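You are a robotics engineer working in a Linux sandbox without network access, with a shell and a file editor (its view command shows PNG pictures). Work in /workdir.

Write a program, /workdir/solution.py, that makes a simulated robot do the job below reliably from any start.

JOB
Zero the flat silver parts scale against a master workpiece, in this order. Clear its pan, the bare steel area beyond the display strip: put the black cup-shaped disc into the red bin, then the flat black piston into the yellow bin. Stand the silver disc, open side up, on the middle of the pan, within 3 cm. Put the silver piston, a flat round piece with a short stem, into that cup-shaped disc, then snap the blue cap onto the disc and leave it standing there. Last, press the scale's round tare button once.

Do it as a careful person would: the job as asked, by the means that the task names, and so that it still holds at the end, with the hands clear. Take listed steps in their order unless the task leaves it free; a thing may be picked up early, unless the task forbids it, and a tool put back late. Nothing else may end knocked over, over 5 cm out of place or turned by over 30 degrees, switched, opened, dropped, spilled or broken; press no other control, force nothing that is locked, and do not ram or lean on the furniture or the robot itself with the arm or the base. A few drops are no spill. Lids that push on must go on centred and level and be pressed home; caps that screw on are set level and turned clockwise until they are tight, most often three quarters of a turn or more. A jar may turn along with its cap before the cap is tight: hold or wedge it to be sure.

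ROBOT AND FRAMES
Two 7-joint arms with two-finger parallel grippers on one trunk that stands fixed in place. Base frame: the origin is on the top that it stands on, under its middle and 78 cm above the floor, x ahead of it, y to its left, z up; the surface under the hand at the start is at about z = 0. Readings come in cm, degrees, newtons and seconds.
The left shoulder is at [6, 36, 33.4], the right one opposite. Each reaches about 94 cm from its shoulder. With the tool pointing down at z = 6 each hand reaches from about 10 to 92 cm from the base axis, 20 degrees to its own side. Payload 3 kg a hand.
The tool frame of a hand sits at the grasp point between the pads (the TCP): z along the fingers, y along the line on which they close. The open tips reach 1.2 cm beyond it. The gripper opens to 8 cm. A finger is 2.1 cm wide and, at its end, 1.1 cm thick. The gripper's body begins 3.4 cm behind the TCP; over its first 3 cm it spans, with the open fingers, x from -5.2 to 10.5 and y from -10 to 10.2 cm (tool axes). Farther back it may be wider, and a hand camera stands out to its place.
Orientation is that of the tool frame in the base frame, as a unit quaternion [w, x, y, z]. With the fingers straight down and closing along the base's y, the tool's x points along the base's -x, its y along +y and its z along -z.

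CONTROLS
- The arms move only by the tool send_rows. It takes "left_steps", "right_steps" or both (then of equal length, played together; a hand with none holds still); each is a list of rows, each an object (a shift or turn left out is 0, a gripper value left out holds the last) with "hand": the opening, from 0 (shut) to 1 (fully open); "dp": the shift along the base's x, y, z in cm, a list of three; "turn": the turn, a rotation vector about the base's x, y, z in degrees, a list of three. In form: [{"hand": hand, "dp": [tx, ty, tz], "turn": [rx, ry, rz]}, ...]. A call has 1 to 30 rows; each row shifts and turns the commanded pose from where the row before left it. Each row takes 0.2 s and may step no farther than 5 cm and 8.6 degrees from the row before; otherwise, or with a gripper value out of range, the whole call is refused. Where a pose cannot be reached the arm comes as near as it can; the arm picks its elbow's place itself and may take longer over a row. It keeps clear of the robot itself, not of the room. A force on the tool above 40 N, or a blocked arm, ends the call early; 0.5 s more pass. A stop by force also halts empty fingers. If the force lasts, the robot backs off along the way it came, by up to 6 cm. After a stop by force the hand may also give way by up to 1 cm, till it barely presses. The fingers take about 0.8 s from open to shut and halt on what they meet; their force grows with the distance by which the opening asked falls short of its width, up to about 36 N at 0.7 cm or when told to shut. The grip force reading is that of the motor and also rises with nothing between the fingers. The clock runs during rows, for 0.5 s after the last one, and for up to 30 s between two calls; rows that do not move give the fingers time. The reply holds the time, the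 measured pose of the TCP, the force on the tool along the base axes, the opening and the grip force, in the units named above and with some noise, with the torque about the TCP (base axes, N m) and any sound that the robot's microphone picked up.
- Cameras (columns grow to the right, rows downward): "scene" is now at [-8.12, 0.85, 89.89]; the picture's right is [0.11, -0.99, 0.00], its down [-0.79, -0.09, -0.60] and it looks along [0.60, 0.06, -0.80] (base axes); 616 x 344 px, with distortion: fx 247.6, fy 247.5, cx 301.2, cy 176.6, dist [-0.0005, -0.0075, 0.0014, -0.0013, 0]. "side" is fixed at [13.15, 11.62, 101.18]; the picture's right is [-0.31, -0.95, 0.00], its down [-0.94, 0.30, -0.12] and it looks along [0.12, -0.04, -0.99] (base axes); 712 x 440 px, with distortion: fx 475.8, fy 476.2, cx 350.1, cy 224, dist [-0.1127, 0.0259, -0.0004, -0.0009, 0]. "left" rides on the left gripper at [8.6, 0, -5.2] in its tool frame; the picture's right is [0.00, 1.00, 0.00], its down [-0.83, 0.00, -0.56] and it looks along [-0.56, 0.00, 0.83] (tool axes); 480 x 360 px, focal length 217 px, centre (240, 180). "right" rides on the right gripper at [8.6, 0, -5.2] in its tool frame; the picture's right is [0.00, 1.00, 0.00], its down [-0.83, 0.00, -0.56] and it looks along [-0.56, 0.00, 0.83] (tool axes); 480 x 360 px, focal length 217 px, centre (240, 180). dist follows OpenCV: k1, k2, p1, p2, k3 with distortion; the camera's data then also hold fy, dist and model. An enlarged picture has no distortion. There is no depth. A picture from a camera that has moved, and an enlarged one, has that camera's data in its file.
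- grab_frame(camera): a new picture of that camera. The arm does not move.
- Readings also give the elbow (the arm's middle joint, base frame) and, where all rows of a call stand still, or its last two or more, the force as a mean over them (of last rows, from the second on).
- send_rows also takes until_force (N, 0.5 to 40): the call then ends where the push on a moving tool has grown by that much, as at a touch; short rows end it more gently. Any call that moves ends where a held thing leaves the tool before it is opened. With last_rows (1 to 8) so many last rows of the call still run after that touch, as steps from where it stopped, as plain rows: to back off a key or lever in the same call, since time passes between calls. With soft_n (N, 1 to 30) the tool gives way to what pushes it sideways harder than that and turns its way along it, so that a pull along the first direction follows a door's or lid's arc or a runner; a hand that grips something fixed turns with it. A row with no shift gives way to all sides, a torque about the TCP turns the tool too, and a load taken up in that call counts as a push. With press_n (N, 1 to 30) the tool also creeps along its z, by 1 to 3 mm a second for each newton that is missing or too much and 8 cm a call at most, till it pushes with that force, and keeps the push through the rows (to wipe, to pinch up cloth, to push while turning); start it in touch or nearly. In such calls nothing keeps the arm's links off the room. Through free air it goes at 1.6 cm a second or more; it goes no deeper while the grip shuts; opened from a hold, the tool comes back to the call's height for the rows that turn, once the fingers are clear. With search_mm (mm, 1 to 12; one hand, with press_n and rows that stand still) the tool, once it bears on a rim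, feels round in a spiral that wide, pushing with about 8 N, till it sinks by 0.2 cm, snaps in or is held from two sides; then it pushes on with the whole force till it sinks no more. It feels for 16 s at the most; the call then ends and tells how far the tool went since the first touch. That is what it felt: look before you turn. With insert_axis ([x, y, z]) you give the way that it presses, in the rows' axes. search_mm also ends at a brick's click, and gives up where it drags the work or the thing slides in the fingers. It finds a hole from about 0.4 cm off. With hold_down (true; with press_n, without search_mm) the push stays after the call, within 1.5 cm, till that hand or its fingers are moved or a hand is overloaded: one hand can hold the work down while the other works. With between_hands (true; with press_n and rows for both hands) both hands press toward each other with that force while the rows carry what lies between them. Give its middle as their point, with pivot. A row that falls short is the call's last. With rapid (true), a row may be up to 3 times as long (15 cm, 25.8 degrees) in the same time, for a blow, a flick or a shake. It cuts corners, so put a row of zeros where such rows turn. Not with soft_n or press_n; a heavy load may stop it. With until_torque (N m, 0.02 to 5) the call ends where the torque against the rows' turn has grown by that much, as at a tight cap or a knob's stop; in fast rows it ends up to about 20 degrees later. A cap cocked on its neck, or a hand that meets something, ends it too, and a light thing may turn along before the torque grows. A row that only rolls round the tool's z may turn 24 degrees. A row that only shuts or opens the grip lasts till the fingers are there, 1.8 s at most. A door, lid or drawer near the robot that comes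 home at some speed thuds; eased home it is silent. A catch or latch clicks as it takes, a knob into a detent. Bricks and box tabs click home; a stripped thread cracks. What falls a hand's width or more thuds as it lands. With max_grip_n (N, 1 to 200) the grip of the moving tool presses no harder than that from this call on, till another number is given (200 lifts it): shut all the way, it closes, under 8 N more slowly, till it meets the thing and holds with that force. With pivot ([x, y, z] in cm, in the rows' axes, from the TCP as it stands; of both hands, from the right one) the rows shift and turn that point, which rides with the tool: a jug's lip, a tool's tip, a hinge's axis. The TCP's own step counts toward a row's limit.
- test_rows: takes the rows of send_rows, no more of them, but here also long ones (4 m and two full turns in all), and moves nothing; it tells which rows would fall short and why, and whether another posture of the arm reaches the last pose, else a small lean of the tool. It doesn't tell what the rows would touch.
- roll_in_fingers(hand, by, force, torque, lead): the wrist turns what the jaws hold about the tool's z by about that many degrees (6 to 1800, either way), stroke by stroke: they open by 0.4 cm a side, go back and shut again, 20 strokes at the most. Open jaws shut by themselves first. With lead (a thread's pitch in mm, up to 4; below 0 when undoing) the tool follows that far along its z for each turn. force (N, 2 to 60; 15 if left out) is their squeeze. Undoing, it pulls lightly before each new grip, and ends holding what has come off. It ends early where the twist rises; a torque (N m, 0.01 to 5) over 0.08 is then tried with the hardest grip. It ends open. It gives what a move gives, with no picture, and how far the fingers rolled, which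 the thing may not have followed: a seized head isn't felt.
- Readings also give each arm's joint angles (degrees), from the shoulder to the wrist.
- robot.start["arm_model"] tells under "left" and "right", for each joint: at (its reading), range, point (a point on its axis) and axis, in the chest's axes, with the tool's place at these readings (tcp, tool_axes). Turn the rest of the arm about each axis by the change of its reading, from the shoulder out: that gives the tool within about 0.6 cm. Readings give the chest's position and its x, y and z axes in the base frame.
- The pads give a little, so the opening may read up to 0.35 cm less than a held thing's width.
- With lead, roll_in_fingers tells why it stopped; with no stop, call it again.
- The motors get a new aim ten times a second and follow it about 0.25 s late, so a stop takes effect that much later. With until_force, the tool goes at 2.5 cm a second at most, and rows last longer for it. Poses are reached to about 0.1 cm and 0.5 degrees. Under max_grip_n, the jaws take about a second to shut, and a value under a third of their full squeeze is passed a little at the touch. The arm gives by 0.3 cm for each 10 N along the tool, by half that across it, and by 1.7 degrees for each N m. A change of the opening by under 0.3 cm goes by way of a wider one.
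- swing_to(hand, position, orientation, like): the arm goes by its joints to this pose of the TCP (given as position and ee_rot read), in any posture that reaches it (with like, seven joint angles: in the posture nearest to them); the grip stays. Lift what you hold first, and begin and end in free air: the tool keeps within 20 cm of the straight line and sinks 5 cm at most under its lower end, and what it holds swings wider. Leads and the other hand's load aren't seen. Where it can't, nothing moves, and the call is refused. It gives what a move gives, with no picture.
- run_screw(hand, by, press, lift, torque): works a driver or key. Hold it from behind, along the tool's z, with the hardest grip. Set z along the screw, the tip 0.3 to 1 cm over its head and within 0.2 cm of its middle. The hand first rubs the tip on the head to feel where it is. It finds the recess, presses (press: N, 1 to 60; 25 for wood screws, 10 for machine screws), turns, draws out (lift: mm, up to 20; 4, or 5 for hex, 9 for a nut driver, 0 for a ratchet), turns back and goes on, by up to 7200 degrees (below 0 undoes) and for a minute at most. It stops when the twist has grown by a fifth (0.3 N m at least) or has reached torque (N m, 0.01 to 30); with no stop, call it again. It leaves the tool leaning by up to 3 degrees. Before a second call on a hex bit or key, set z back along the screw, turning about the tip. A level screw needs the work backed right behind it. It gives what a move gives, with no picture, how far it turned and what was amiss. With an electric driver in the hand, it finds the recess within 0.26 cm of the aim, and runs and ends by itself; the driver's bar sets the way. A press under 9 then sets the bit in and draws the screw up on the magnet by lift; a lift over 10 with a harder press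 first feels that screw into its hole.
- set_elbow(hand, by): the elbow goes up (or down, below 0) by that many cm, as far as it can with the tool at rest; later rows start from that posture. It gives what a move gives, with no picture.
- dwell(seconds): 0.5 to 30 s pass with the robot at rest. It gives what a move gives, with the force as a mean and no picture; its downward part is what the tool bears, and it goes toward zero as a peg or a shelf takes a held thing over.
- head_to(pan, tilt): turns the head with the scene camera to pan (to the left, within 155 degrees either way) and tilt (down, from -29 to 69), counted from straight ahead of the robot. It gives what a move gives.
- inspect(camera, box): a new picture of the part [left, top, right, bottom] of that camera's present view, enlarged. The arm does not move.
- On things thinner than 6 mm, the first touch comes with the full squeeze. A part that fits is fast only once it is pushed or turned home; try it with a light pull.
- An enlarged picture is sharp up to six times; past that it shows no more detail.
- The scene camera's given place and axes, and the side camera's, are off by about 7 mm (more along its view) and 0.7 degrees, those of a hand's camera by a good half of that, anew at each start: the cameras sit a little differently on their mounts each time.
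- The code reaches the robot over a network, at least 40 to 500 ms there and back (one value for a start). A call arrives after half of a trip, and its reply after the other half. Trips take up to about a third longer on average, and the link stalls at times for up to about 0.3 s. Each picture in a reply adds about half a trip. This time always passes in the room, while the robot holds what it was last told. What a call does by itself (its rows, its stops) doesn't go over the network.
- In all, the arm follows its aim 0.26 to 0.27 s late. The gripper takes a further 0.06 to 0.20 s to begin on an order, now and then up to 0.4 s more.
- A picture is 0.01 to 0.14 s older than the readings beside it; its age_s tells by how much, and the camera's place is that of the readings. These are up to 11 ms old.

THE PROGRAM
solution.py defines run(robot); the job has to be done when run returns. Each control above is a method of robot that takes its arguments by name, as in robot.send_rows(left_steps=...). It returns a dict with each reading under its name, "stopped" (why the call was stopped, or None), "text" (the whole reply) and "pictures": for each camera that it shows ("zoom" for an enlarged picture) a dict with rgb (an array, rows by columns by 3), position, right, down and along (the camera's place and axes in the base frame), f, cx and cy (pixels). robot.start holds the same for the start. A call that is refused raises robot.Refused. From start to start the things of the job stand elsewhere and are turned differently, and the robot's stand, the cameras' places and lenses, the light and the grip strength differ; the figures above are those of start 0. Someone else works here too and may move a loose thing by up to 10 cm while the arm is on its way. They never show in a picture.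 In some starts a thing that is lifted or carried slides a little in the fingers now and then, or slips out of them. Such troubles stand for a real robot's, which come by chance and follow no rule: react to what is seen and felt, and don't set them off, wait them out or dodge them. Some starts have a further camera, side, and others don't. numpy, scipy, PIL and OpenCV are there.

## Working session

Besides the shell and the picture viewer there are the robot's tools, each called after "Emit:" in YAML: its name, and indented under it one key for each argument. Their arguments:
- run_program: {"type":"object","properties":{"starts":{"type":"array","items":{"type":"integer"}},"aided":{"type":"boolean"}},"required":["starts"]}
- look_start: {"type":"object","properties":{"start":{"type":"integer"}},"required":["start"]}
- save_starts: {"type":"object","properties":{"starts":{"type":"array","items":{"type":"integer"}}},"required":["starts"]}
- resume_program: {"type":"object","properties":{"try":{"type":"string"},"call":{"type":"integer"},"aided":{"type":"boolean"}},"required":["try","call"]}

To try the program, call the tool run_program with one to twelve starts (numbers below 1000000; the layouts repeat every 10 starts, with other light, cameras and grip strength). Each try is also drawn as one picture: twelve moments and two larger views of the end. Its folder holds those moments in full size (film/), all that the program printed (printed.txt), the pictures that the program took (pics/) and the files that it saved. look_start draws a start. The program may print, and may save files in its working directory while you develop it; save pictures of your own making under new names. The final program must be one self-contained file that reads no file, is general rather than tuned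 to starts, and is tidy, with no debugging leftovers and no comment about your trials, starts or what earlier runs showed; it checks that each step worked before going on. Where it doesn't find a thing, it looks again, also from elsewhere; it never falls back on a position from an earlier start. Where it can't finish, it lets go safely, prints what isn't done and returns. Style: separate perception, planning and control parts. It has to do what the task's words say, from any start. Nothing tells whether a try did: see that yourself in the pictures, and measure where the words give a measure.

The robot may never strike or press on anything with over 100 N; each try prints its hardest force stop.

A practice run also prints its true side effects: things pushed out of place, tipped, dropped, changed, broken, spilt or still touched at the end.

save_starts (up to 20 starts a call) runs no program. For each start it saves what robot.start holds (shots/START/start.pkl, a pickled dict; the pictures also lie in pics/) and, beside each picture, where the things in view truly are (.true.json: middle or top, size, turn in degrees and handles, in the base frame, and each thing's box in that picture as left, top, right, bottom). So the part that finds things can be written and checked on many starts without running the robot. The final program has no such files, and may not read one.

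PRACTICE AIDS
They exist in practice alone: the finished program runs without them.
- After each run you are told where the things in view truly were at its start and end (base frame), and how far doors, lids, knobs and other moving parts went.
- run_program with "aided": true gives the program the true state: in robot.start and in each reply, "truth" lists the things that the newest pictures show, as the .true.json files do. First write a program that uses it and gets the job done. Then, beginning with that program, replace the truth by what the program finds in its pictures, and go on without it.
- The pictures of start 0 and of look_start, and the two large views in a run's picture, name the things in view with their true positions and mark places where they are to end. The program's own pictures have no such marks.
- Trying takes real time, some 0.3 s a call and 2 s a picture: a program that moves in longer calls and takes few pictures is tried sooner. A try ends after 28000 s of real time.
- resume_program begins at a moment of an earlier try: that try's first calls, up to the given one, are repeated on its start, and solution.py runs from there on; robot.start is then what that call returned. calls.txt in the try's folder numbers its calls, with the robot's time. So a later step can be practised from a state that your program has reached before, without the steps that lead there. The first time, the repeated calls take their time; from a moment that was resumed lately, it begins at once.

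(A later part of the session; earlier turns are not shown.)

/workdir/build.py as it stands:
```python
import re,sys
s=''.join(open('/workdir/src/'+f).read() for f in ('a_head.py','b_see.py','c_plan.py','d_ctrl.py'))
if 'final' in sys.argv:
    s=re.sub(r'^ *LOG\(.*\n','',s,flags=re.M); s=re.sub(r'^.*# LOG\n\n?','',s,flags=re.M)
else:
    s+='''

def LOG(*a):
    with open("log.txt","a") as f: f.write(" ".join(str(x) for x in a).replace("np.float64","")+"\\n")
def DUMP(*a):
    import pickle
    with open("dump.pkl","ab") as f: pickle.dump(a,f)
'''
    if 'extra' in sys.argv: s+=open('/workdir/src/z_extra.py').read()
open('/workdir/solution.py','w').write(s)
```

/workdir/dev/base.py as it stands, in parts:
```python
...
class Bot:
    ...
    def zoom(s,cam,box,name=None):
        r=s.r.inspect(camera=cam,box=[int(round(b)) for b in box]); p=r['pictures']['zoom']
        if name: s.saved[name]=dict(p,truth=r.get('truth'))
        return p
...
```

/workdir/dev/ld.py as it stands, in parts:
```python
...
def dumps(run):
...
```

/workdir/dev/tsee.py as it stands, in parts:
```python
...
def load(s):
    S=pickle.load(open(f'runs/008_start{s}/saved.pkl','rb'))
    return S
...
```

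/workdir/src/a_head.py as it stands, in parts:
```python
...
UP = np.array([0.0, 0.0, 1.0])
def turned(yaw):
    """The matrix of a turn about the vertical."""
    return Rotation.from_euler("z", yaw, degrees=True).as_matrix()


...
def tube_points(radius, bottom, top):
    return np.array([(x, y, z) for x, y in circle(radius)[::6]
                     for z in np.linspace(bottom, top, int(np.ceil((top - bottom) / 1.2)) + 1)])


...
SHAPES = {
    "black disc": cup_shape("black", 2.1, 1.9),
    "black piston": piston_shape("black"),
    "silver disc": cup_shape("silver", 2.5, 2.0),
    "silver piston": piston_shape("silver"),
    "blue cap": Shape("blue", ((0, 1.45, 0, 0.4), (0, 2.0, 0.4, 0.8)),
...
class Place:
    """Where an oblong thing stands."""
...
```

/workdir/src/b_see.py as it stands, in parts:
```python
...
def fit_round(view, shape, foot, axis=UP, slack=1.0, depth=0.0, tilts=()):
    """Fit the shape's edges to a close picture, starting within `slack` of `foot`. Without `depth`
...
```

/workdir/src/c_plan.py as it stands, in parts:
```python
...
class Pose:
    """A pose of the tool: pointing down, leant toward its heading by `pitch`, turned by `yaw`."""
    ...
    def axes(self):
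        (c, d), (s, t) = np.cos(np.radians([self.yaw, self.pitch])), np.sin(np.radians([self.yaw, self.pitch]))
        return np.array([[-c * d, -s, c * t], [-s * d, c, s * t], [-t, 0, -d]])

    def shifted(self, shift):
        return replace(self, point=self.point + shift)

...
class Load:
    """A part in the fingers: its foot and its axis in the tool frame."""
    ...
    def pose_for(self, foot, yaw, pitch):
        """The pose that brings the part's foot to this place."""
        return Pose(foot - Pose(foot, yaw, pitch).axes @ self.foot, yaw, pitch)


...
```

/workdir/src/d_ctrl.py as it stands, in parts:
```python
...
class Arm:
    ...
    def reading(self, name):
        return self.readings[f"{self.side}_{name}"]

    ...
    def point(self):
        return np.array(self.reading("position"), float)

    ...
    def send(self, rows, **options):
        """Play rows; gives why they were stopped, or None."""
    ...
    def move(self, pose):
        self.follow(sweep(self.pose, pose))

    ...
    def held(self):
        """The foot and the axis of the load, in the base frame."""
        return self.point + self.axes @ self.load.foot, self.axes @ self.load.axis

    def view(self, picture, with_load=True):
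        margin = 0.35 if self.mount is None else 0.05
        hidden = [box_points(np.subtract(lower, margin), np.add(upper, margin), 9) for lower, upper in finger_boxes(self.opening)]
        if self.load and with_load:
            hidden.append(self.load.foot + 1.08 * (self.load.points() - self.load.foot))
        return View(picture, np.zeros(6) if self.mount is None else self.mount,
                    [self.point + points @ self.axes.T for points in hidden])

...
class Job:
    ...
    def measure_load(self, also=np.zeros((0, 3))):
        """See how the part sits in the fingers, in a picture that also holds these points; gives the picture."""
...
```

```bash
cd /workdir && cat runs/017_start38/printed.txt | head -40; grep -v -E "^(stroke|load|cup|follow|scale)" runs/017_start38/log.txt | cut -c1-260
```

```text
Setback: the right arm fell short.
Setback: the silver piston does not go into the silver disc.
Setback: the right arm fell short.
Setback: the right arm fell short.
Setback: the right arm fell short.
Setback: the right arm fell short.
Setback: the right arm fell short.
Setback: the right arm fell short.
While withdrawing: the right arm fell short.
Not done: snap the blue cap on; press the tare button.
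pallet (50.0,4.8,0) 0.38
sight blue cap [ 31.7 -20.2   0. ] -> [ 31.49 -19.71   0.81] 0.72
sight black disc [ 21.55 -13.15   1.8 ] -> [ 21.61 -12.99   2.33] 0.65
sight black piston [22.75 -4.35  1.8 ] -> [22.84 -4.13  3.11] 0.64
sight silver disc [14.3  6.7  0. ] -> [14.34  6.63  0.55] 0.73
sight silver piston [39.6  0.8  0. ] -> [39.43  0.83  0.4 ] 0.74
survey (31, 0, 28) (20.6,-7.7,1) (50.0,4.8,0) {'red': (23.1,19.3,203)} {'blue cap': [31.7, -20.2, 0.0], 'black disc': [21.6, -13.2, 1.8], 'black piston': [22.8, -4.3, 1.8], 'silver disc': [14.2, 6.7, 0.0], 'silver piston': [39.6, 0.8, 0.0]}
survey (53, 4, 36) (20.6,-7.7,1) (50.0,4.8,0) {'red': (23.1,19.3,203)} {'blue cap': [31.7, -20.2, 0.0], 'black disc': [21.6, -13.2, 1.8], 'black piston': [22.8, -4.3, 1.8], 'silver disc': [14.2, 6.7, 0.0], 'silver piston': [39.6, 0.8, 0.0]}
survey (38, 20, 30) (20.6,-7.7,1) (50.0,4.8,0) {'red': (23.1,19.3,203)} {'blue cap': [31.7, -20.2, 0.0], 'black disc': [21.6, -13.2, 1.8], 'black piston': [22.8, -4.3, 1.8], 'silver disc': [14.2, 6.7, 0.0], 'silver piston': [39.6, 0.8, 0.0]}
survey (38, -18, 30) (20.6,-7.7,1) (50.0,4.8,0) {'red': (23.1,19.3,203), 'yellow': (26.8,-35.9,220)} {'blue cap': [31.7, -20.2, 0.0], 'black disc': [21.6, -13.2, 1.8], 'black piston': [22.8, -4.3, 1.8], 'silver disc': [14.2, 6.7, 0.0], 'silver piston': [39.6, 
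plan black disc right Pose(point=array([ 21.57018949, -13.20635211,   3.86409989]), yaw=(60.0), pitch=-10)
calibrated black piston right [-0.15  0.16  0.9 ] [-0.16 -0.28  0.1 ] [0.14 0.12 0.11 0.04 0.06 0.17 0.16]
sight black disc [ 21.57 -13.21   1.8 ] -> [ 22.11 -13.16   1.74] 0.72
sight black disc [ 22.1  -13.18   1.8 ] -> [ 22.11 -13.15   1.71] 0.65
gripped black disc 3.89 [ 0.05  0.11 -0.12]
bin pose Pose(point=array([23.85263835, 18.88464472,  3.2399581 ]), yaw=(110.0), pitch=(-10.00246043879984)) right
set down [-0.16  0.07 -0.28]
dark area black disc 13.580000000000002
sight black disc [23.73 18.84  0.3 ] -> [23.69 18.86  0.3 ] 0.7
plan black piston left Pose(point=array([22.78598955, -4.29090062,  3.77      ]), yaw=(-70.0), pitch=0)
calibrated blue cap left [0.2  0.27 0.11] [-0.01 -0.03 -0.48] [0.05 0.15 0.15 0.1  0.05 0.09 0.15]
sight black piston [22.79 -4.29  1.8 ] -> [23.19 -4.26  2.14] 0.49
sight black piston [23.27 -4.46  1.8 ] -> [23.27 -4.48  1.81] 0.7
gripped black piston 0.67 [-0.05 -0.16 -0.03]
bin pose Pose(point=array([ 28.43478725, -34.70966656,   2.2400961 ]), yaw=(-20.0), pitch=(0.11698632209961589)) left
set down [ 0.07 -0.15  0.03]
dark area black piston 5.780000000000001
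sight black piston [ 28.38 -34.81   0.3 ] -> [ 28.2  -34.84   0.62] 0.63
plan silver disc right Pose(point=array([14.16965654,  6.74544037,  2.        ]), yaw=(70.0), pitch=0)
sight silver disc [14.17  6.75  0.  ] -> [14.92  6.38 -0.08] 0.65
sight silver disc [14.89  6.32  0.  ] -> [14.89  6.37 -0.07] 0.6
gripped silver disc 3.91 [0.02 0.04 0.01]
set down [-0.09  0.14 -0.04]
sight silver disc [23.21 -7.89  1.8 ] -> [23.24 -7.94  1.75] 0.65
plan silver piston right Pose(point=array([39.60485366,  0.84574652,  2.20087099]), yaw=(0.0), pitch=15)
sight silver piston [39.6   0.85  0.  ] -> [ 3.983e+01  5.400e-01 -3.000e-02] 0.59
sight silver piston [39.8   0.54  0.  ] -> [ 3.983e+01  5.200e-01 -3.000e-02] 0.56
gripped silver piston 0.66 [-0.05 -0.09 -0.  ]
TEXT None ['right hand out of reach, approached as far as the arm can: row 22 (row 22: joint 1 at its end (1 is at the shoulder); short by 0.4 cm and 0.0 degrees)'] [23.16 -7.48  9.67] 0.66
SETBACK the right arm fell short [23.16 -7.48  9.67] 331.3
set down [-0.01 -0.12  0.01]
plan silver piston right Pose(point=array([27.18334674, -3.62320066,  3.93409989]), yaw=(60.0), pitch=-10)
sight silver piston [27.18 -3.62  1.8 ] -> [27.26 -3.7   1.71] 0.73
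sight silver piston [27.24 -3.73  1.8 ] -> [27.23 -3.74  1.78] 0.66
gripped silver piston 0.63 [ 0.01 -0.05 -0.03]
peck [0. 0.] [-0.035 -0.047 -0.045] [-0.2, -0.8, 0.2]
peck [0. 0.] [-0.021  0.041 -0.061] [0.0, 0.4, 2.3]
peck [0. 0.] [-0.146 -0.103 -0.037] [0.5, -0.4, 0.8]
peck [0. 0.] [-0.029  0.031 -0.071] [0.1, -0.9, 0.4]
peck [0.06 0.  ] [ 0.011  0.02  -0.075] [0.7, -0.6, 0.1]
peck [0.03 0.05] [ 0.039  0.071 -0.071] [0.0, 0.5, -0.4]
peck [-0.03  0.05] [ 0.033 -0.06  -0.054] [0.0, 0.0, -0.3]
peck [-0.06  0.  ] [-0.034  0.021 -0.022] [0.0, 0.2, 0.2]
peck [-0.03 -0.05] [-0.017 -0.006 -0.058] [-1.0, 0.3, -0.1]
peck [ 0.03 -0.05] [-0.048  0.03  -0.086] [-0.3, -0.2, 0.0]
peck [0.1  0.06] [ 0.058 -0.001 -0.025] [0.0, 0.3, 0.5]
peck [0.   0.12] [-0.02  -0.005 -0.046] [-0.2, 0.0, 0.1]
peck [-0.1   0.06] [ 0.015  0.028 -0.069] [0.7, -0.8, 0.9]
peck [-0.1  -0.06] [-0.023  0.032 -0.089] [0.7, 0.7, 1.2]
peck [-0.   -0.12] [ 0.083 -0.006 -0.026] [0.4, 0.2, 0.0]
peck [ 0.1  -0.06] [ 0.008 -0.003 -0.067] [-0.1, 0.4, 0.2]
SETBACK the silver piston does not go into the silver disc [23.43 -8.03  8.22] 557.2
set down [-0.04 -0.   -0.08]
plan silver piston right Pose(point=array([19.43187462, -4.02000644,  3.85694717]), yaw=(90.0), pitch=-5)
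sight silver piston [19.43 -4.02  1.8 ] -> [19.46 -3.97  1.67] 0.66
sight silver piston [19.46 -4.04  1.8 ] -> [19.43 -4.01  1.73] 0.64
gripped silver piston 0.65 [-0.03 -0.06  0.09]
peck [0. 0.] [-0.045 -0.08  -0.07 ] [-0.2, -0.2, 0.5]
peck [0. 0.] [ 0.014  0.116 -0.072] [-0.3, 0.9, 1.1]
peck [0. 0.] [-0.047  0.031 -0.557] [-0.1, 0.6, -0.5]
sight silver disc [23.37 -7.92  1.8 ] -> [23.31 -7.91  1.71] 0.59
seated [-0.01 -0.06  0.  ] 0.44
plan blue cap right Pose(point=array([ 31.66803068, -20.17841664,   1.71409989]), yaw=(60.0), pitch=-10)
sight blue cap [ 31.67 -20.18   0.  ] -> [ 32.02 -20.05  -0.05] 0.73
sight blue cap [ 32.   -20.07   0.  ] -> [ 31.98 -20.06  -0.05] 0.71
gripped blue cap 3.83 [-0.    0.04  0.04]
peck [0. 0.] [-0.039 -0.013 -0.269] [1.0, 0.4, 0.2]
on disc blue cap [-0.06 -0.07 -0.42] 0.8 0.74
TEXT None ['right hand out of reach, approached as far as the arm can: row 4 (row 4: joint 1 at its end (1 is at the shoulder); short by 0.3 cm and 2.0 degrees)'] [23.65 -7.16 13.15] 4.03
SETBACK the right arm fell short [23.65 -7.16 13.15] 656.6
on disc blue cap [ 0.04 -0.02 -0.43] 1.2 0.72
TEXT None ['right hand out of reach, approached as far as the arm can: row 5 (row 5: joint 1 at its end (1 is at the shoulder); short by 0.5 cm and 3.0 degrees)'] [23.76 -7.82 13.07] 4.03
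TEXT None ["right hand out of reach, approached as far as the arm can: row 5 (row 5: the arm would meet the robot's body; short by 1.1 cm and 1.0 degrees)"] [23.42 -8.03  8.83] 0.0
SETBACK the right arm fell short [23.42 -8.03  8.83] 666.8
on disc blue cap [-0.02  0.02 -0.45] 1.2 0.72
TEXT None ['right hand out of reach, approached as far as the arm can: row 5 (row 5: joint 1 at its end (1 is at the shoulder); short by 0.6 cm and 3.0 degrees)'] [23.71 -7.87 13.07] 4.01
TEXT None ["right hand out of reach, approached as far as the arm can: row 4 (row 4: the arm would meet the robot's body; short by 1.1 cm and 1.0 degrees)"] [23.48 -7.89  9.82] 0.01
SETBACK the right arm fell short [23.48 -7.89  9.82] 677.7
on disc blue cap [-0.    0.01 -0.44] 0.7 0.72
TEXT None ['right hand out of reach, approached as far as the arm can: row 5 (row 5: joint 1 at its end (1 is at the shoulder); short by 0.5 cm and 3.0 degrees)'] [23.79 -7.73 13.  ] 3.98
SETBACK the right arm fell short [23.79 -7.73 13.  ] 684.0
on disc blue cap [ 0.01 -0.04 -0.39] 2.0 0.71
TEXT None ["right hand out of reach, approached as far as the arm can: row 15 (row 15: the arm would meet the robot's body; short by 0.1 cm and 5.0 degrees)"] [23.84 -8.01 13.1 ] 3.98
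SETBACK the right arm fell short [23.84 -8.01 13.1 ] 692.3
TEXT None ["right hand out of reach, approached as far as the arm can: row 2 (row 2: the arm would meet the robot's body; short by 0.2 cm and 5.0 degrees)"] [23.84 -8.01 13.11] 3.98
SETBACK the right arm fell short [23.84 -8.01 13.11] 693.4
TEXT None ["right hand out of reach, approached as far as the arm can: row 1 (row 1: the arm would meet the robot's body; short by 1.2 cm and 0.0 degrees)"] [23.84 -8.01 13.11] 3.98
```

```bash
cd /workdir && sed -n 140,200p runs/017_start33/log.txt | cut -c1-200; ls runs/017_start33/pics | tail -5; ls runs/017_start33; head -3 runs/017_start38/calls.txt; tail -30 runs/017_start38/calls.txt | cut -c1-200
```

```text
stroke [ 0.043 -0.029  0.036]
stroke [ 0.053 -0.009 -0.094]
stroke [ 0.043 -0.029 -0.044]
stroke [-0.047  0.051  0.086]
peck [0.1  0.06] [-0.027  0.031  0.226] [-0.6, -0.3, 1.3]
TEXT stopped in row 4 (right hand): the held thing left the tool; the commanded pose is now the measured one [] [20.84  5.91  8.19] 0.0
SETBACK the silver piston slipped out of the fingers [20.84  5.91  8.19] 398.6
sight silver disc [20.6   5.93  1.8 ] -> [20.64  5.9   1.81] 0.68
follow red (26.7,27.4,131) 0.86 0.0
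scale (18.9,6.1,1) 0.54 (18.8,6.1,1) 0.53
seated [-0.36  0.06 -0.  ] 0.26
on disc silver piston [ 0.39  0.09 -0.93] 9.2 0.5
plan silver piston right Pose(point=array([21.03910058,  5.99751731,  5.3392755 ]), yaw=(70.0), pitch=0)
follow red (28.0,29.7,101) 0.67 0.0
scale (18.9,6.0,1) 0.67 (18.9,6.0,0) 0.67
sight silver piston [21.04  6.    3.37] -> [21.    6.37  3.  ] 0.35
sight silver piston [11.99  4.5   1.8 ] -> [11.9   4.35  0.94] 0.14
survey ((21.039100581257735), (5.997517306821948), 24) (18.8,6.1,0) (49.2,9.5,-2) {'red': (26.3,26.9,190), 'yellow': (40.5,-28.6,78)} {'blue cap': [29.1, -6.3, 0.0], 'black disc': [26.1, 27.0, 0.3], '
sight silver piston [13.09  4.3   1.8 ] -> [12.58  5.31  1.9 ] 0.17
sight silver piston [12.89  7.2   1.8 ] -> [12.28  7.54 -0.52] 0.17
survey ((29.039100581257735), (-0.0024826931780523864), 30) (18.9,5.9,0) (49.2,9.5,-2) {'red': (26.2,26.8,190), 'yellow': (40.5,-28.6,78)} {'blue cap': [29.1, -6.3, 0.0], 'black disc': [26.1, 27.0, 0.
survey (31, 0, 28) (18.8,5.9,0) (49.2,9.5,-2) {'red': (26.2,26.9,190), 'yellow': (40.5,-29.1,79)} {'blue cap': [29.1, -6.3, 0.0], 'black disc': [26.1, 27.0, 0.3], 'black piston': [40.5, -28.8, 0.3], '
sight silver piston [51.2 13.8  0. ] -> [50.72 14.29  0.42] 0.27
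sight silver piston [45.5 22.8  0. ] -> [45.47 22.79  0.46] 0.28
survey (53, 4, 36) (18.8,5.9,0) (49.2,9.5,-2) {'red': (26.2,26.9,190), 'yellow': (40.5,-28.6,78)} {'blue cap': [29.1, -6.3, 0.0], 'black disc': [26.1, 27.0, 0.3], 'black piston': [40.5, -28.8, 0.3], '
sight silver piston [33.4 49.2  0. ] -> [33.4  50.05 -1.05] 0.42
sight silver piston [45.4  6.8  0. ] -> [ 4.54e+01  6.97e+00 -1.00e-02] 0.3
sight silver piston [40.8 50.3  0. ] -> [41.84 51.21 -0.  ] 0.2
survey (38, 20, 30) (18.8,5.9,0) (49.2,9.5,-2) {'red': (26.3,26.9,190), 'yellow': (40.5,-28.6,78)} {'blue cap': [29.1, -6.3, 0.0], 'black disc': [26.1, 27.0, 0.3], 'black piston': [40.5, -28.8, 0.3], 
sight silver piston [45.2  0.6  0. ] -> [45.85  2.54 -1.44] 0.24
survey (38, -18, 30) (18.8,5.9,0) (49.2,9.5,-2) {'red': (26.3,26.9,190), 'yellow': (40.5,-28.4,78)} {'blue cap': [29.1, -6.3, 0.0], 'black disc': [26.1, 27.0, 0.3], 'black piston': [40.5, -28.8, 0.3],
sight silver piston [12.75  4.4   1.8 ] -> [12.99  4.35  2.18] 0.18
sight silver piston [12.65  7.2   1.8 ] -> [12.03  8.1  -3.08] 0.18
survey (24, 0, 26) (18.8,6.0,0) (49.2,9.5,-2) {'red': (26.3,26.9,190), 'yellow': (40.5,-28.5,79)} {'blue cap': [29.1, -6.3, 0.0], 'black disc': [26.1, 27.0, 0.3], 'black piston': [40.5, -28.8, 0.3], '
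sight silver piston [57.6 13.8  0. ] -> [57.29 14.16  0.76] 0.31
sight silver piston [53.9 22.5  0. ] -> [54.22 22.34 -0.94] 0.24
survey (40, 4, 38) (18.8,6.0,0) (49.2,9.5,-2) {'red': (26.3,26.8,190), 'yellow': (40.5,-28.5,79)} {'blue cap': [29.1, -6.3, 0.0], 'black disc': [26.1, 27.0, 0.3], 'black piston': [40.5, -28.8, 0.3], '
sight silver piston [47.6 18.8  0. ] -> [47.72 18.18  0.94] 0.25
survey (60, -6, 38) (18.8,6.0,0) (49.2,9.5,-2) {'red': (26.3,26.8,190), 'yellow': (40.5,-28.5,79)} {'blue cap': [29.1, -6.3, 0.0], 'black disc': [26.1, 27.0, 0.3], 'black piston': [40.5, -28.8, 0.3], 
SETBACK cannot find the silver piston [59.76 -6.02 38.24] 481.2
sight silver disc [20.64  5.9   1.8 ] -> [20.63  5.9   1.81] 0.61
follow red (26.2,26.9,190) 0.85 0.0
follow yellow (40.6,-28.6,77) 0.43 0.0
scale (18.8,6.0,1) 0.6 (18.8,6.1,1) 0.59
seated [-0.33 -0.13 -0.  ] 0.21
on disc silver piston [ 0.17  0.03 -0.73] 1.1 0.45
plan silver piston right Pose(point=array([20.80372227,  5.93724548,  5.54340046]), yaw=(70.0), pitch=0)
follow red (27.7,29.8,100) 0.69 0.0
scale (18.8,6.0,1) 0.65 (18.9,6.0,1) 0.68
sight silver piston [20.8   5.94  3.57] -> [20.65  5.83  4.03] 0.35
sight silver piston [12.05  4.49  1.8 ] -> [11.9   4.35  0.85] 0.15
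sight silver piston [ 5.   27.44  0.  ] -> [ 5.78 27.91 -0.52] 0.16
survey ((20.80372226530459), (5.937245483111418), 24) (18.9,6.1,0) (49.2,9.5,-2) {'red': (26.4,27.0,191), 'yellow': (40.5,-28.5,79)} {'blue cap': [29.1, -6.3, 0.0], 'black disc': [26.1, 27.0, 0.3], 'b
sight silver piston [13.    4.34  1.8 ] -> [12.63  5.27  2.15] 0.17
sight silver piston [12.8   7.24  1.8 ] -> [12.37  7.48 -0.19] 0.16
survey ((28.80372226530459), (-0.06275451688858169), 30) (18.8,5.9,0) (49.2,9.5,-2) {'red': (26.2,26.8,190), 'yellow': (40.6,-28.4,79)} {'blue cap': [29.1, -6.3, 0.0], 'black disc': [26.1, 27.0, 0.3],
survey (31, 0, 28) (18.8,5.9,0) (49.2,9.5,-2) {'red': (26.2,26.8,190), 'yellow': (40.5,-29.2,78)} {'blue cap': [29.1, -6.3, 0.0], 'black disc': [26.1, 27.0, 0.3], 'black piston': [40.5, -28.8, 0.3], '
sight silver piston [51.4 13.8  0. ] -> [51.44 14.26  0.45] 0.28
sight silver piston [45.7 22.8  0. ] -> [45.66 22.9   0.17] 0.29
survey (53, 4, 36) (18.8,5.9,0) (49.2,9.5,-2) {'red': (26.2,26.8,190), 'yellow': (40.5,-28.7,78)} {'blue cap': [29.1, -6.3, 0.0], 'black disc': [26.1, 27.0, 0.3], 'black piston': [40.5, -28.8, 0.3], '
sight silver piston [33.4 49.2  0. ] -> [33.41 50.03 -1.05] 0.42
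634_zoom.png
635_zoom.json
635_zoom.png
636_zoom.json
636_zoom.png
calls.txt
dump.pkl
film
film.png
log.txt
pics
printed.txt
solution.py
1 2.0 s send_rows
2 3.2 s send_rows
3 9.3 s send_rows
286 645.5 s send_rows
287 647.5 s send_rows
288 648.9 s send_rows
289 650.5 s send_rows
290 653.2 s send_rows
291 653.3 s inspect
292 655.2 s send_rows
293 656.6 s send_rows
294 659.5 s send_rows
295 659.6 s inspect
296 661.2 s send_rows
297 662.8 s send_rows
298 665.2 s send_rows
299 666.8 s send_rows
300 669.9 s send_rows
301 670.0 s inspect
302 672.3 s send_rows
303 673.9 s send_rows
304 676.3 s send_rows
305 677.7 s send_rows
306 680.2 s send_rows
307 680.3 s inspect
308 682.4 s send_rows
309 684.0 s send_rows
310 686.9 s send_rows
311 687.0 s inspect
312 688.6 s send_rows
313 692.3 s send_rows
314 693.4 s send_rows
315 694.2 s send_rows
```

```bash
cd /workdir && cat dev/ld.py; cat dev/mont.py; python - <<'E'
import pickle
s=pickle.load(open('shots/0/start.pkl','rb'))
import pprint
pprint.pprint(s['arm_model'],width=200)
print(s.keys())
E
```

```text
import pickle,glob,sys
import numpy as np
def LOG(*a): pass
def DUMP(*a): pass
for f in ('a_head.py','b_see.py','c_plan.py','d_ctrl.py'): exec(open('/workdir/src/'+f).read())
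def dumps(run):
    out=[]
    try:
        with open(f'/workdir/runs/{run}/dump.pkl','rb') as f:
            while True:
                try: out.append(pickle.load(f))
                except EOFError: break
    except FileNotFoundError: pass
    return out
import sys
from PIL import Image, ImageDraw
out=sys.argv[1]; cols=int(sys.argv[2]); fs=sys.argv[3:]
ims=[Image.open(f).convert('RGB') for f in fs]
w=min(max(i.size[0] for i in ims),1900//cols); h=int(w*max(i.size[1]/i.size[0] for i in ims))
M=Image.new('RGB',(w*cols,h*((len(ims)+cols-1)//cols)))
for k,(i,f) in enumerate(zip(ims,fs)):
    i=i.resize((w,int(w*i.size[1]/i.size[0])),Image.LANCZOS); ImageDraw.Draw(i).text((3,3),f[-32:],fill=(255,255,0)); M.paste(i,((k%cols)*w,(k//cols)*h))
M.save(out)
{'left': {'at': [-15.96, -20.27, 0.87, 138.84, 0.34, 61.42, -15.3],
          'axis': [[0.0, 0.0, -1.0], [-0.2749, 0.9615, 0.0], [0.333, 0.0952, -0.9381], [-0.2612, 0.9653, 0.0052], [-0.847, -0.2318, 0.4784], [-0.264, 0.9645, 0.0], [-0.0001, 0.0, 1.0]],
          'point': [[6.0, 36.0, 0.0], [6.0, 36.0, 0.0], [-4.52, 32.99, 29.65], [2.95, 35.0, 32.5], [39.3, 44.89, 21.38], [39.3, 44.89, 21.38], [47.78, 47.22, 10.68]],
          'range': [[-164.0, 164.0], [-99.0, 99.0], [-164.0, 164.0], [6.0, 174.0], [-164.0, 164.0], [-33.0, 179.0], [-209.0, 119.0]],
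          'slides': [False, False, False, False, False, False, False],
          'tcp': [47.78, 47.22, 0.68],
          'tool_axes': [[-1.0, 0.0, 0.0], [0.0, 1.0, 0.0], [0.0001, 0.0, -1.0]]},
 'right': {'at': [28.2, 19.82, 3.71, 100.71, -1.46, 59.52, 32.44],
           'axis': [[0.0, 0.0, 1.0], [-0.4726, 0.8813, 0.0], [0.2988, 0.1603, 0.9407], [-0.5253, 0.8506, 0.022], [0.7273, 0.4623, -0.5073], [-0.5364, 0.844, 0.0], [0.0, 0.0, -1.0]],
           'point': [[6.0, -36.0, 0.0], [6.0, -36.0, 0.0], [15.44, -30.94, 29.73], [22.02, -26.8, 26.94], [53.59, -6.99, 14.57], [53.59, -6.99, 14.57], [61.02, -2.27, 3.87]],
           'range': [[-164.0, 164.0], [-99.0, 99.0], [-164.0, 164.0], [6.0, 174.0], [-164.0, 164.0], [-33.0, 179.0], [-209.0, 119.0]],
           'slides': [False, False, False, False, False, False, False],
           'tcp': [61.02, -2.27, -6.13],
           'tool_axes': [[-1.0, 0.0, 0.0], [0.0, 1.0, 0.0], [0.0, 0.0, -1.0]]}}
dict_keys(['stopped', 'text', 'clock', 'left_position', 'left_ee_rot', 'left_wrist_force', 'left_moment', 'left_grip_width', 'left_grasp_force', 'left_joint angles', 'left_elbow', 'right_position', 'right_ee_rot', 'right_wrist_force', 'right_moment', 'right_grip_width', 'right_grasp_force', 'right_joint angles', 'right_elbow', 'chest position', 'chest axes', 'head pan, tilt', 'pictures', 'arm_model'])
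```

```bash
cd /workdir && python - <<'E'
exec(open('dev/ld.py').read())
D=dumps('017_start33')
print([d[1] for d in D])
import glob,json
# find the picture index following the last load dump
last=D[-1][2]['rgb']
from PIL import Image
fs=sorted(glob.glob('runs/017_start33/pics/*.png'))
for i,f in enumerate(fs):
    im=np.array(Image.open(f).convert('RGB'))
    if im.shape==last.shape and (im==last).all(): print(i,f, fs[i+1:i+10])
E
```

```text
['silver disc', 'silver piston', 'silver piston', 'silver piston', 'silver piston', 'silver piston', 'silver piston', 'silver piston', 'silver piston', 'silver piston', 'silver piston', 'silver piston']
75 runs/017_start33/pics/225_zoom.png ['runs/017_start33/pics/235_zoom.png', 'runs/017_start33/pics/236_right.png', 'runs/017_start33/pics/237_zoom.png', 'runs/017_start33/pics/238_zoom.png', 'runs/017_start33/pics/241_right.png', 'runs/017_start33/pics/242_zoom.png', 'runs/017_start33/pics/244_right.png', 'runs/017_start33/pics/245_zoom.png', 'runs/017_start33/pics/246_zoom.png']
```

```bash
cd /workdir && python dev/mont.py /tmp/m.png 3 runs/017_start33/pics/{225,235,237,238,242}_zoom.png runs/017_start33/pics/241_right.png
```

```text
(no output)
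```

View /tmp/m.png

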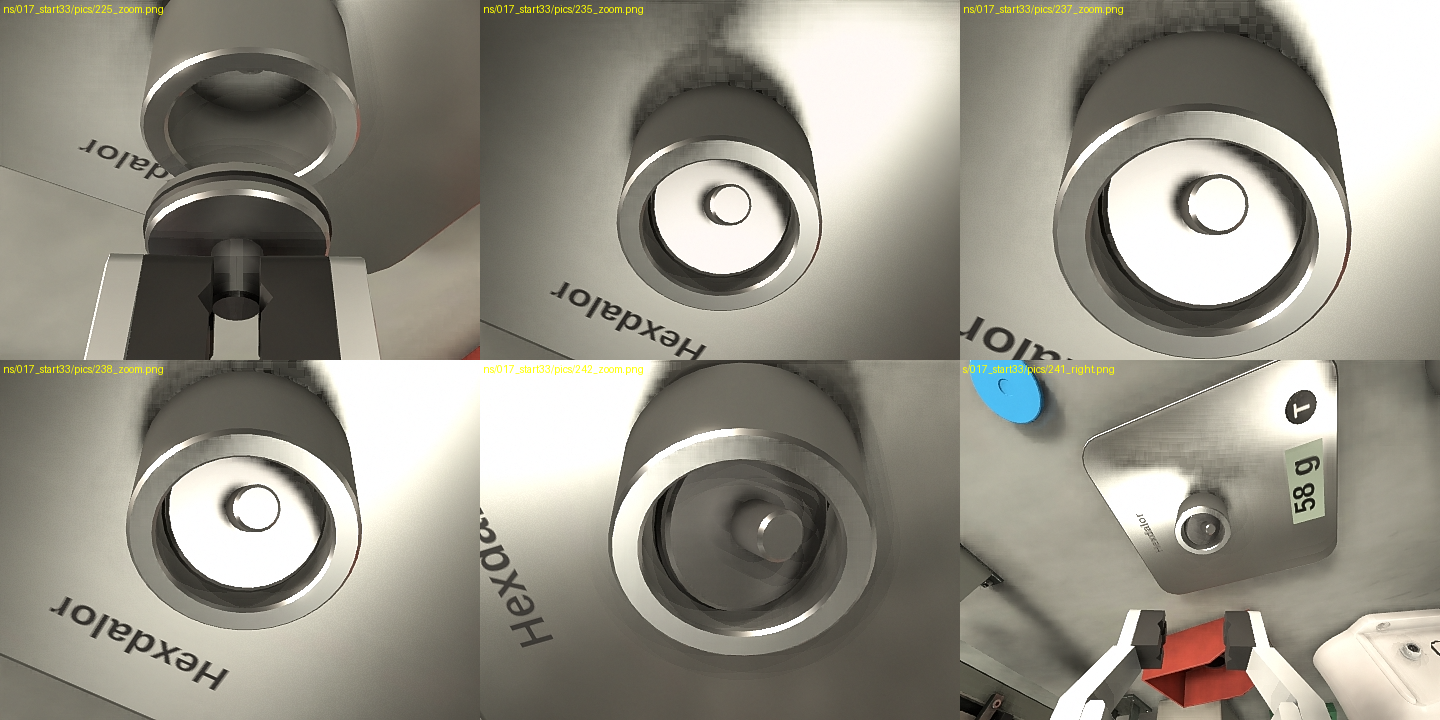

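```bash
cd /workdir && cat src/z_extra.py; cat runs/016_start22/printed.txt | cut -c1-200 | head -50; head -3 runs/016_start22/calls.txt; ls runs/016_start22
```

```text
   load [-0.09 -0.08  2.06] 0.1 0.76 cup moved [-0.05 -0.07 -0.  ] 0.61
TRIAL 8 (0, 0) IN  err u,v,z [ 1.1   0.   -0.41] [-0.2, -1.1, 0.0]
   load [-0.06 -0.06  2.07] -0.3 0.74 cup moved [-0.62  0.02  0.  ] 0.6
TRIAL -8 (0, 0) IN  err u,v,z [ 1.06 -0.03 -0.51] [1.0, -0.7, -0.4]
   load [-0.09 -0.05  2.08] -0.0 0.77 cup moved [ 0.56 -0.02  0.  ] 0.64
TRIAL 8 (0.15, 0) IN  err u,v,z [ 0.95  0.08 -0.6 ] [0.4, 0.3, -0.1]
   load [-0.07 -0.05  2.06] -0.0 0.75 cup moved [-0.71 -0.08  0.  ] 0.62
TRIAL -8 (0.15, 0) IN  err u,v,z [ 0.98  0.08 -0.55] [0.7, 0.2, 0.3]
   load [-0.09 -0.08  2.04] -0.2 0.76 cup moved [0.79 0.03 0.  ] 0.29
TRIAL 8 (-0.15, 0) hit err u,v,z [-0.07 -0.02  0.06] [-0.1, 0.0, 0.9]
   load [-0.07 -0.03  2.05] 0.2 0.75 cup moved [-0.11 -0.01  0.  ] 0.61
TRIAL -8 (-0.15, 0) IN  err u,v,z [ 0.94  0.01 -0.56] [0.3, -0.2, -0.3]
   load [-0.07 -0.09  2.06] 0.2 0.77 cup moved [ 0.43 -0.09  0.  ] 0.64
TRIAL 8 (0, 0.15) hit err u,v,z [0.05 0.04 0.11] [-0.2, -0.5, 0.8]
   load [-0.09 -0.08  2.06] -0.1 0.77 cup moved [0. 0. 0.] 0.62
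TRIAL -8 (0, 0.15) hit err u,v,z [0.26 0.07 0.06] [0.4, 0.7, -0.5]
   load [-0.09 -0.11  2.  ] 0.0 0.76 cup moved [0.02 0.05 0.  ] 0.63
TRIAL 8 (0, -0.15) hit err u,v,z [0.08 0.02 0.13] [0.2, 0.9, 0.8]
   load [-0.08 -0.07  2.07] -0.1 0.76 cup moved [-0.03  0.04  0.  ] 0.64
TRIAL -8 (0, -0.15) IN  err u,v,z [ 1.05  0.09 -0.5 ] [0.5, 0.2, -0.5]
   load [-0.09 -0.06  2.06] 0.1 0.79 cup moved [ 0.56 -0.05  0.  ] 0.64
TRIAL 8 (0, 0.25) hit err u,v,z [0.21 0.06 0.09] [0.5, -0.2, 0.6]
   load [-0.11 -0.05  2.07] 0.2 0.78 cup moved [-0.03 -0.04  0.  ] 0.6
TRIAL -8 (0, 0.25) hit err u,v,z [ 0.27 -0.12  0.04] [0.2, 0.5, -0.3]
   load [-0.09 -0.07  2.06] 0.2 0.77 cup moved [0.02 0.01 0.  ] 0.62
TRIAL 8 (-0.25, 0) IN  err u,v,z [ 1.08  0.02 -0.52] [0.0, 0.6, 0.5]
   load [-0.11 -0.08  2.06] 0.0 0.77 cup moved [-0.36 -0.03  0.  ] 0.61
TRIAL -8 (-0.25, 0) IN  err u,v,z [ 0.96  0.1  -0.51] [-0.2, -0.4, 0.3]
   load [-0.09 -0.08  2.07] 0.3 0.8 cup moved [0.21 0.12 0.  ] 0.64
TRIAL 8 (0.25, 0) IN  err u,v,z [ 1.06  0.12 -0.52] [0.9, -1.0, 0.0]
   load [-0.12 -0.06  2.04] -0.0 0.76 cup moved [-0.86 -0.07  0.  ] 0.64
TRIAL -8 (0.25, 0) hit err u,v,z [0.05 0.01 0.25] [-0.1, 0.1, 0.9]
   load [-0.13 -0.08  2.37] -0.9 0.73 cup moved [-0.06  0.01  0.  ] 0.63
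TRIAL 8 (0.15, -0.15) hit err u,v,z [ 0.28 -0.01  0.15] [0.1, -0.4, -0.2]
   load [-0.16 -0.07  2.38] -0.9 0.75 cup moved [-0.02 -0.01  0.  ] 0.65
TRIAL -8 (0.15, -0.15) IN  err u,v,z [ 1.08  0.09 -0.51] [0.6, 0.0, -0.3]
1 1.3 s send_rows
2 2.5 s send_rows
3 7.5 s send_rows
calls.txt
film
film.png
pics
printed.txt
solution.pycat: src/z_extra.py: No such file or directory
```

```bash
cd /workdir && for r in 017_start30 017_start35 017_start33; do python - <<E
exec(open('dev/ld.py').read())
D=dumps('$r')
import glob
from PIL import Image
fs=sorted(glob.glob('runs/$r/pics/*zoom.png'))
ims={f:np.array(Image.open(f).convert('RGB')) for f in fs[:120]}
out=[]
for d in D[:4]:
    for f,im in ims.items():
        if im.shape==d[2]['rgb'].shape and (im==d[2]['rgb']).all(): out.append((d[1],f[-12:]))
print('$r',out)
E
done
```

```text
017_start30 [('silver disc', '100_zoom.png'), ('silver piston', '121_zoom.png'), ('silver piston', '130_zoom.png'), ('silver piston', '139_zoom.png')]
017_start35 [('silver disc', '102_zoom.png'), ('silver piston', '123_zoom.png'), ('silver piston', '131_zoom.png'), ('silver piston', '140_zoom.png')]
017_start33 [('silver disc', '136_zoom.png'), ('silver piston', '156_zoom.png'), ('silver piston', '164_zoom.png'), ('silver piston', '169_zoom.png')]
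```

```bash
cd /workdir && tail -60 runs/016_start22/solution.py; grep -n -E "calibrated|plan silver piston|^load silver piston|^cup|survey" runs/017_start30/log.txt | head -12 | cut -c1-420; grep -n -E "calibrated|plan silver piston|^load silver piston|^cup|survey" runs/017_start35/log.txt | head -12 | cut -c1-420
```

```text
                 ("snap the blue cap on", self.snap_cap_on),
                 ("press the tare button", self.press_tare))
        for done, (_, step) in enumerate(steps):
            if not self.attempt(step):
                print("Not done: " + "; ".join(text for text, _ in steps[done:]) + ".")
                break
        else:
            print("Done.")
        self.put_aside()
        self.park()


FEELING_PATTERN = [(0, 0)] * 3 + [tuple(point) for radius in (0.06, 0.12) for point in circle(radius)[::20]]


def run(robot):
    Job(robot).run()


def LOG(*a):
    with open("log.txt","a") as f: f.write(" ".join(str(x) for x in a).replace("np.float64","")+"\n")
def DUMP(*a):
    import pickle
    with open("dump.pkl","ab") as f: pickle.dump(a,f)

def run(robot):
    robot.start["pictures"] = robot.grab_frame(camera="right")["pictures"]
    job = Job(robot); w = job.world; arm = job.arm
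    w.scale = Place(21.5,-4.7,0); w.pallet = Place(50.2,4.8,0); w.bins = {'red': Place(28.6,19.0,285), 'yellow': Place(39.7,-29.2,172)}
    w.parts['silver disc'] = np.array([23.42,-4.7,1.8])
    arm.mount = np.array(MOUNT)
    name = 'silver piston'; disc = SHAPES['silver disc']
    arm.load = Load(name, np.array([-0.09,-0.09,2.07]), np.array([0,0,-1.0]))
    yaw = arm.pose.yaw
    trials = [(t, o) for o in ((0,0),(0.15,0),(-0.15,0),(0,0.15),(0,-0.15),(0,0.25),(-0.25,0),(0.25,0),(0.15,-0.15)) for t in (8, -8)]
    for tilt, off in trials:
        cup = w.parts['silver disc']
        arm.move(arm.load.pose_for(cup + 4.1*UP, yaw, arm.load.upright_pitch))
        picture = arm.close_up(np.vstack([surroundings(name, arm.held()[0], 0.6), cup + tube_points(2.4, 2, 2.5)])).picture
        foot, axis = arm.held()
        free = fit_round(arm.view(picture, with_load=False), SHAPES[name], foot, axis, slack=1.0, depth=0.8, tilts=[arm.axes[:, 1]])
        arm.load = Load(name, (free.foot - arm.point) @ arm.axes, free.axis @ arm.axes)
        seen = fit_round(arm.view(picture), disc, cup, slack=0.8)
        print('   load', arm.load.foot.round(2), round(arm.load.upright_pitch,1), round(free.score,2), 'cup moved', ((seen.foot-cup)@turned(yaw)).round(2), round(seen.score,2))
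        cup = w.parts['silver disc'] = seen.foot
        pose = arm.load.pose_for(cup + 2.5*UP, yaw, arm.load.upright_pitch + tilt)
        lean = (pose.axes @ arm.load.axis) * [1,1,0]
        u = lean/np.linalg.norm(lean) if tilt else turned(yaw)[:,0]
        v = np.cross(UP, u)
        pose = pose.shifted(u*(off[0] - 0.5) + v*off[1])
        arm.move(pose.shifted(0.9*UP))
        arm.send([{"dp": (pose.point + 0.6*UP - arm.point).tolist()}, {}])
        d = pose.point + 0.18*UP - arm.point
        rows = [{"dp": (d/4).tolist()}]*4 + [{"dp": ((0.9*u - 0.2*UP)/12).tolist()}]*12 + [{"dp": ((0.15*u - 0.48*UP)/7).tolist()}]*7
        hit = arm.send(rows, until_force=2.5)
        e = arm.point - pose.point
        print('TRIAL', tilt, off, 'hit' if hit else 'IN ', 'err u,v,z', np.array([e@u, e@v, e[2]]).round(2), arm.reading('wrist_force'))
        arm.send([{"dp": [0,0,0.3]}]*4)

MOUNT=[-0.013338023018368329, -0.4833891001560997, -0.0032510340555692713, 0.001681657741964034, -0.0001524501815801723, 0.008730574733135913]
7:survey (31, 0, 28) (30.9,10.5,0) None {'red': (38.8,32.5,277)} {'blue cap': [41.5, -1.5, 0.0], 'black disc': [30.2, 7.0, 1.8], 'black piston': [35.7, 13.6, 1.8], 'silver disc': [24.6, 22.7, 0.0], 'silver piston': [47.4, 10.8, 0.0]}
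9:survey (53, 4, 36) (30.9,10.5,0) (59.0,10.0,0) {'red': (38.5,32.3,276), 'yellow': (49.0,-13.4,89)} {'blue cap': [41.5, -1.5, 0.0], 'black disc': [30.2, 7.0, 1.8], 'black piston': [35.7, 13.6, 1.8], 'silver disc': [24.6, 22.7, 0.0], 'silver piston': [47.4, 10.8, 0.0]}
11:calibrated black disc right [-0.2   0.21  0.31] [-0.7  -0.38  0.28] [0.08 0.21 0.16 0.19 0.08 0.04 0.03]
52:plan silver piston right Pose(point=array([47.37784455, 10.80583029,  2.05694717]), yaw=(0.0), pitch=5)
57:load silver piston [ 0.11 -0.08 -0.08] 0.5 0.71
58:cup [ 0.     0.032 -0.   ] 0.58
65:load silver piston [-0.04 -0.02 -0.01] 0.1 0.71
66:cup [ 0.005 -0.007  0.   ] 0.6
73:load silver piston [0.02 0.04 0.01] 0.0 0.72
74:cup [-0.028 -0.007  0.   ] 0.61
79:load silver piston [0.01 0.02 0.02] 0.5 0.71
80:cup [0.04  0.035 0.   ] 0.61
7:survey (31, 0, 28) (26.2,-2.6,0) None {'red': (29.3,25.0,208), 'yellow': (37.1,-35.2,353)} {'blue cap': [37.1, -15.0, 0.0], 'black disc': [31.8, -8.2, 1.8], 'black piston': [26.2, 0.6, 1.8], 'silver disc': [13.7, 10.6, 0.0], 'silver piston': [39.5, 8.8, 0.0]}
9:survey (53, 4, 36) (26.2,-2.6,0) (54.5,5.0,0) {'red': (29.3,25.0,208), 'yellow': (37.1,-35.2,353)} {'blue cap': [37.1, -15.0, 0.0], 'black disc': [31.8, -8.2, 1.8], 'black piston': [26.2, 0.6, 1.8], 'silver disc': [13.7, 10.6, 0.0], 'silver piston': [39.5, 8.8, 0.0]}
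11:calibrated blue cap right [-0.13 -0.06  0.68] [-0.03 -0.13 -0.37] [0.06 0.13 0.03 0.1  0.08 0.06 0.1 ]
52:plan silver piston right Pose(point=array([39.54386425,  8.83023986,  1.97      ]), yaw=(20.0), pitch=0)
57:load silver piston [-0.06 -0.11 -0.05] 0.2 0.7
58:cup [ 0.03  -0.004 -0.   ] 0.63
64:load silver piston [0.02 0.03 0.03] 0.3 0.73
65:cup [-0.031 -0.018  0.   ] 0.6
72:load silver piston [-0.02  0.    0.01] 0.5 0.73
73:cup [ 0. -0.  0.] 0.6
77:load silver piston [-0.02 -0.01 -0.02] 0.2 0.71
78:cup [0.037 0.037 0.   ] 0.61
```

```bash
cd /workdir && python - <<'E'
exec(open('dev/ld.py').read())
d=dumps('017_start35')[1]
print(d[3].tolist(), d[4], d[6], (d[7]-d[4])@d[5], d[8]@d[5])
E
cat > src/z_extra.py <<'E'

def run(robot):
    robot.start["pictures"] = robot.grab_frame(camera="right")["pictures"]
    job = Job(robot); w = job.world; arm = job.arm
    w.scale = Place(26.2,-2.6,0); w.pallet = Place(54.5,5.0,0); w.bins = {'red': Place(29.3,25.0,208), 'yellow': Place(37.1,-35.2,353)}
    w.parts['silver disc'] = np.r_[arm.point[:2],1.8]
    arm.mount = np.array(MOUNT)
    name = 'silver piston'; disc = SHAPES['silver disc']
    arm.load = Load(name, np.array([-0.06,-0.11,1.93]), np.array([0,0,-1.0]))
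    yaw = arm.pose.yaw
    offs = ((0,0),(0,0.15),(0,-0.15),(0.15,0.1),(-0.15,-0.1),(0,0.25),(0,-0.25))
    trials = [(t, l, o) for t,l in ((15,0.25),(-15,0.25),(10,0.18),(-20,0.3)) for o in offs]
    for k,(tilt, dip, off) in enumerate(trials):
        cup = w.parts['silver disc']
        arm.move(arm.load.pose_for(cup + 4.2*UP, yaw, arm.load.upright_pitch))
        picture = job.measure_load(also=cup + tube_points(2.4, 2, 2.5))
        seen = fit_round(arm.view(picture), disc, cup, slack=1.0)
        print('   load', arm.load.foot.round(2), round(arm.load.upright_pitch,1), 'cup moved', ((seen.foot-cup)@turned(yaw)).round(2), round(seen.score,2))
        cup = w.parts['silver disc'] = seen.foot
        u = turned(yaw)[:,0]*-np.sign(tilt); v = np.cross(UP,u)
        rim = cup + 2.5*UP + u*off[0] + v*off[1]
        def at(reach, depth, lean):
            pose = arm.load.pose_for(rim, yaw, arm.load.upright_pitch + lean)
            a = np.radians(abs(lean))
            return pose.shifted((reach - 1.48*np.cos(a))*u + (1.48*np.sin(a) - depth)*UP)
        if k==0: print('axis lean', (at(1,0,tilt).axes@arm.load.axis)@u)
        arm.move(at(1.0, -0.7, tilt))
        way = [at(1.0,-0.7,tilt), at(1.0, dip, tilt), at(1.75, dip, tilt), at(2.0, dip, 0), at(2.0, 0.6, 0)]
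        counts=[1,8,8,12,4]
        rows=[]; p, ax = arm.point, arm.axes
        for pose,n in zip(way,counts):
            rows += [{"dp": ((pose.point-p)/n).tolist(), "turn": (Rotation.from_matrix(pose.axes@ax.T).as_rotvec(degrees=True)/n).tolist()}]*n
            p, ax = pose.point, pose.axes
        hit = arm.send(rows, until_force=3)
        foot, axis = arm.held(); e = foot - rim
        print('TRIAL', tilt, dip, off, 'hit' if hit else 'IN ', 'foot u,v,z', np.array([e@u, e@v, e[2]]).round(2), 'tilt', round(np.degrees(np.arccos(min(axis[2],1))),1), arm.reading('wrist_force'), (hit or '')[:18])
        arm.send([{"dp": [0,0,0.3]}]*4)
        w.parts['silver disc'] = cup + u*np.clip(e@u,0,1)*(not hit)
E
python - <<'E'
exec(open('/workdir/dev/ld.py').read())
d=dumps('017_start35')[1]
open('/workdir/src/z_extra.py','a').write('MOUNT=%r\n'%d[3].tolist())
E
python build.py extra; python - <<'E'
exec(open('/workdir/dev/ld.py').read())
# sign check: which way does the load's axis lean for a positive pitch
p=Pose(np.zeros(3),0,15); print(p.axes@np.array([0,0,-1.0]))
E
```

```text
[-0.1250785406089634, -0.06465975596141309, 0.6781448537615768, -0.0004539334619037736, -0.002193628572779515, -0.006452715332937968] [28.2  -2.93  8.06] 0.66 [ 5.74079550e-02 -8.10470339e-17  1.93972647e+00] [-0.00500175 -0.0016388  -0.99998615]
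[-0.25881905  0.          0.96592583]
```

```bash
cd /workdir && sed -i 's/counts=\[1,8,8,12,4\]/counts=[1,7,7,11,4]/' src/z_extra.py && python build.py extra
```

```text
(no output)
```

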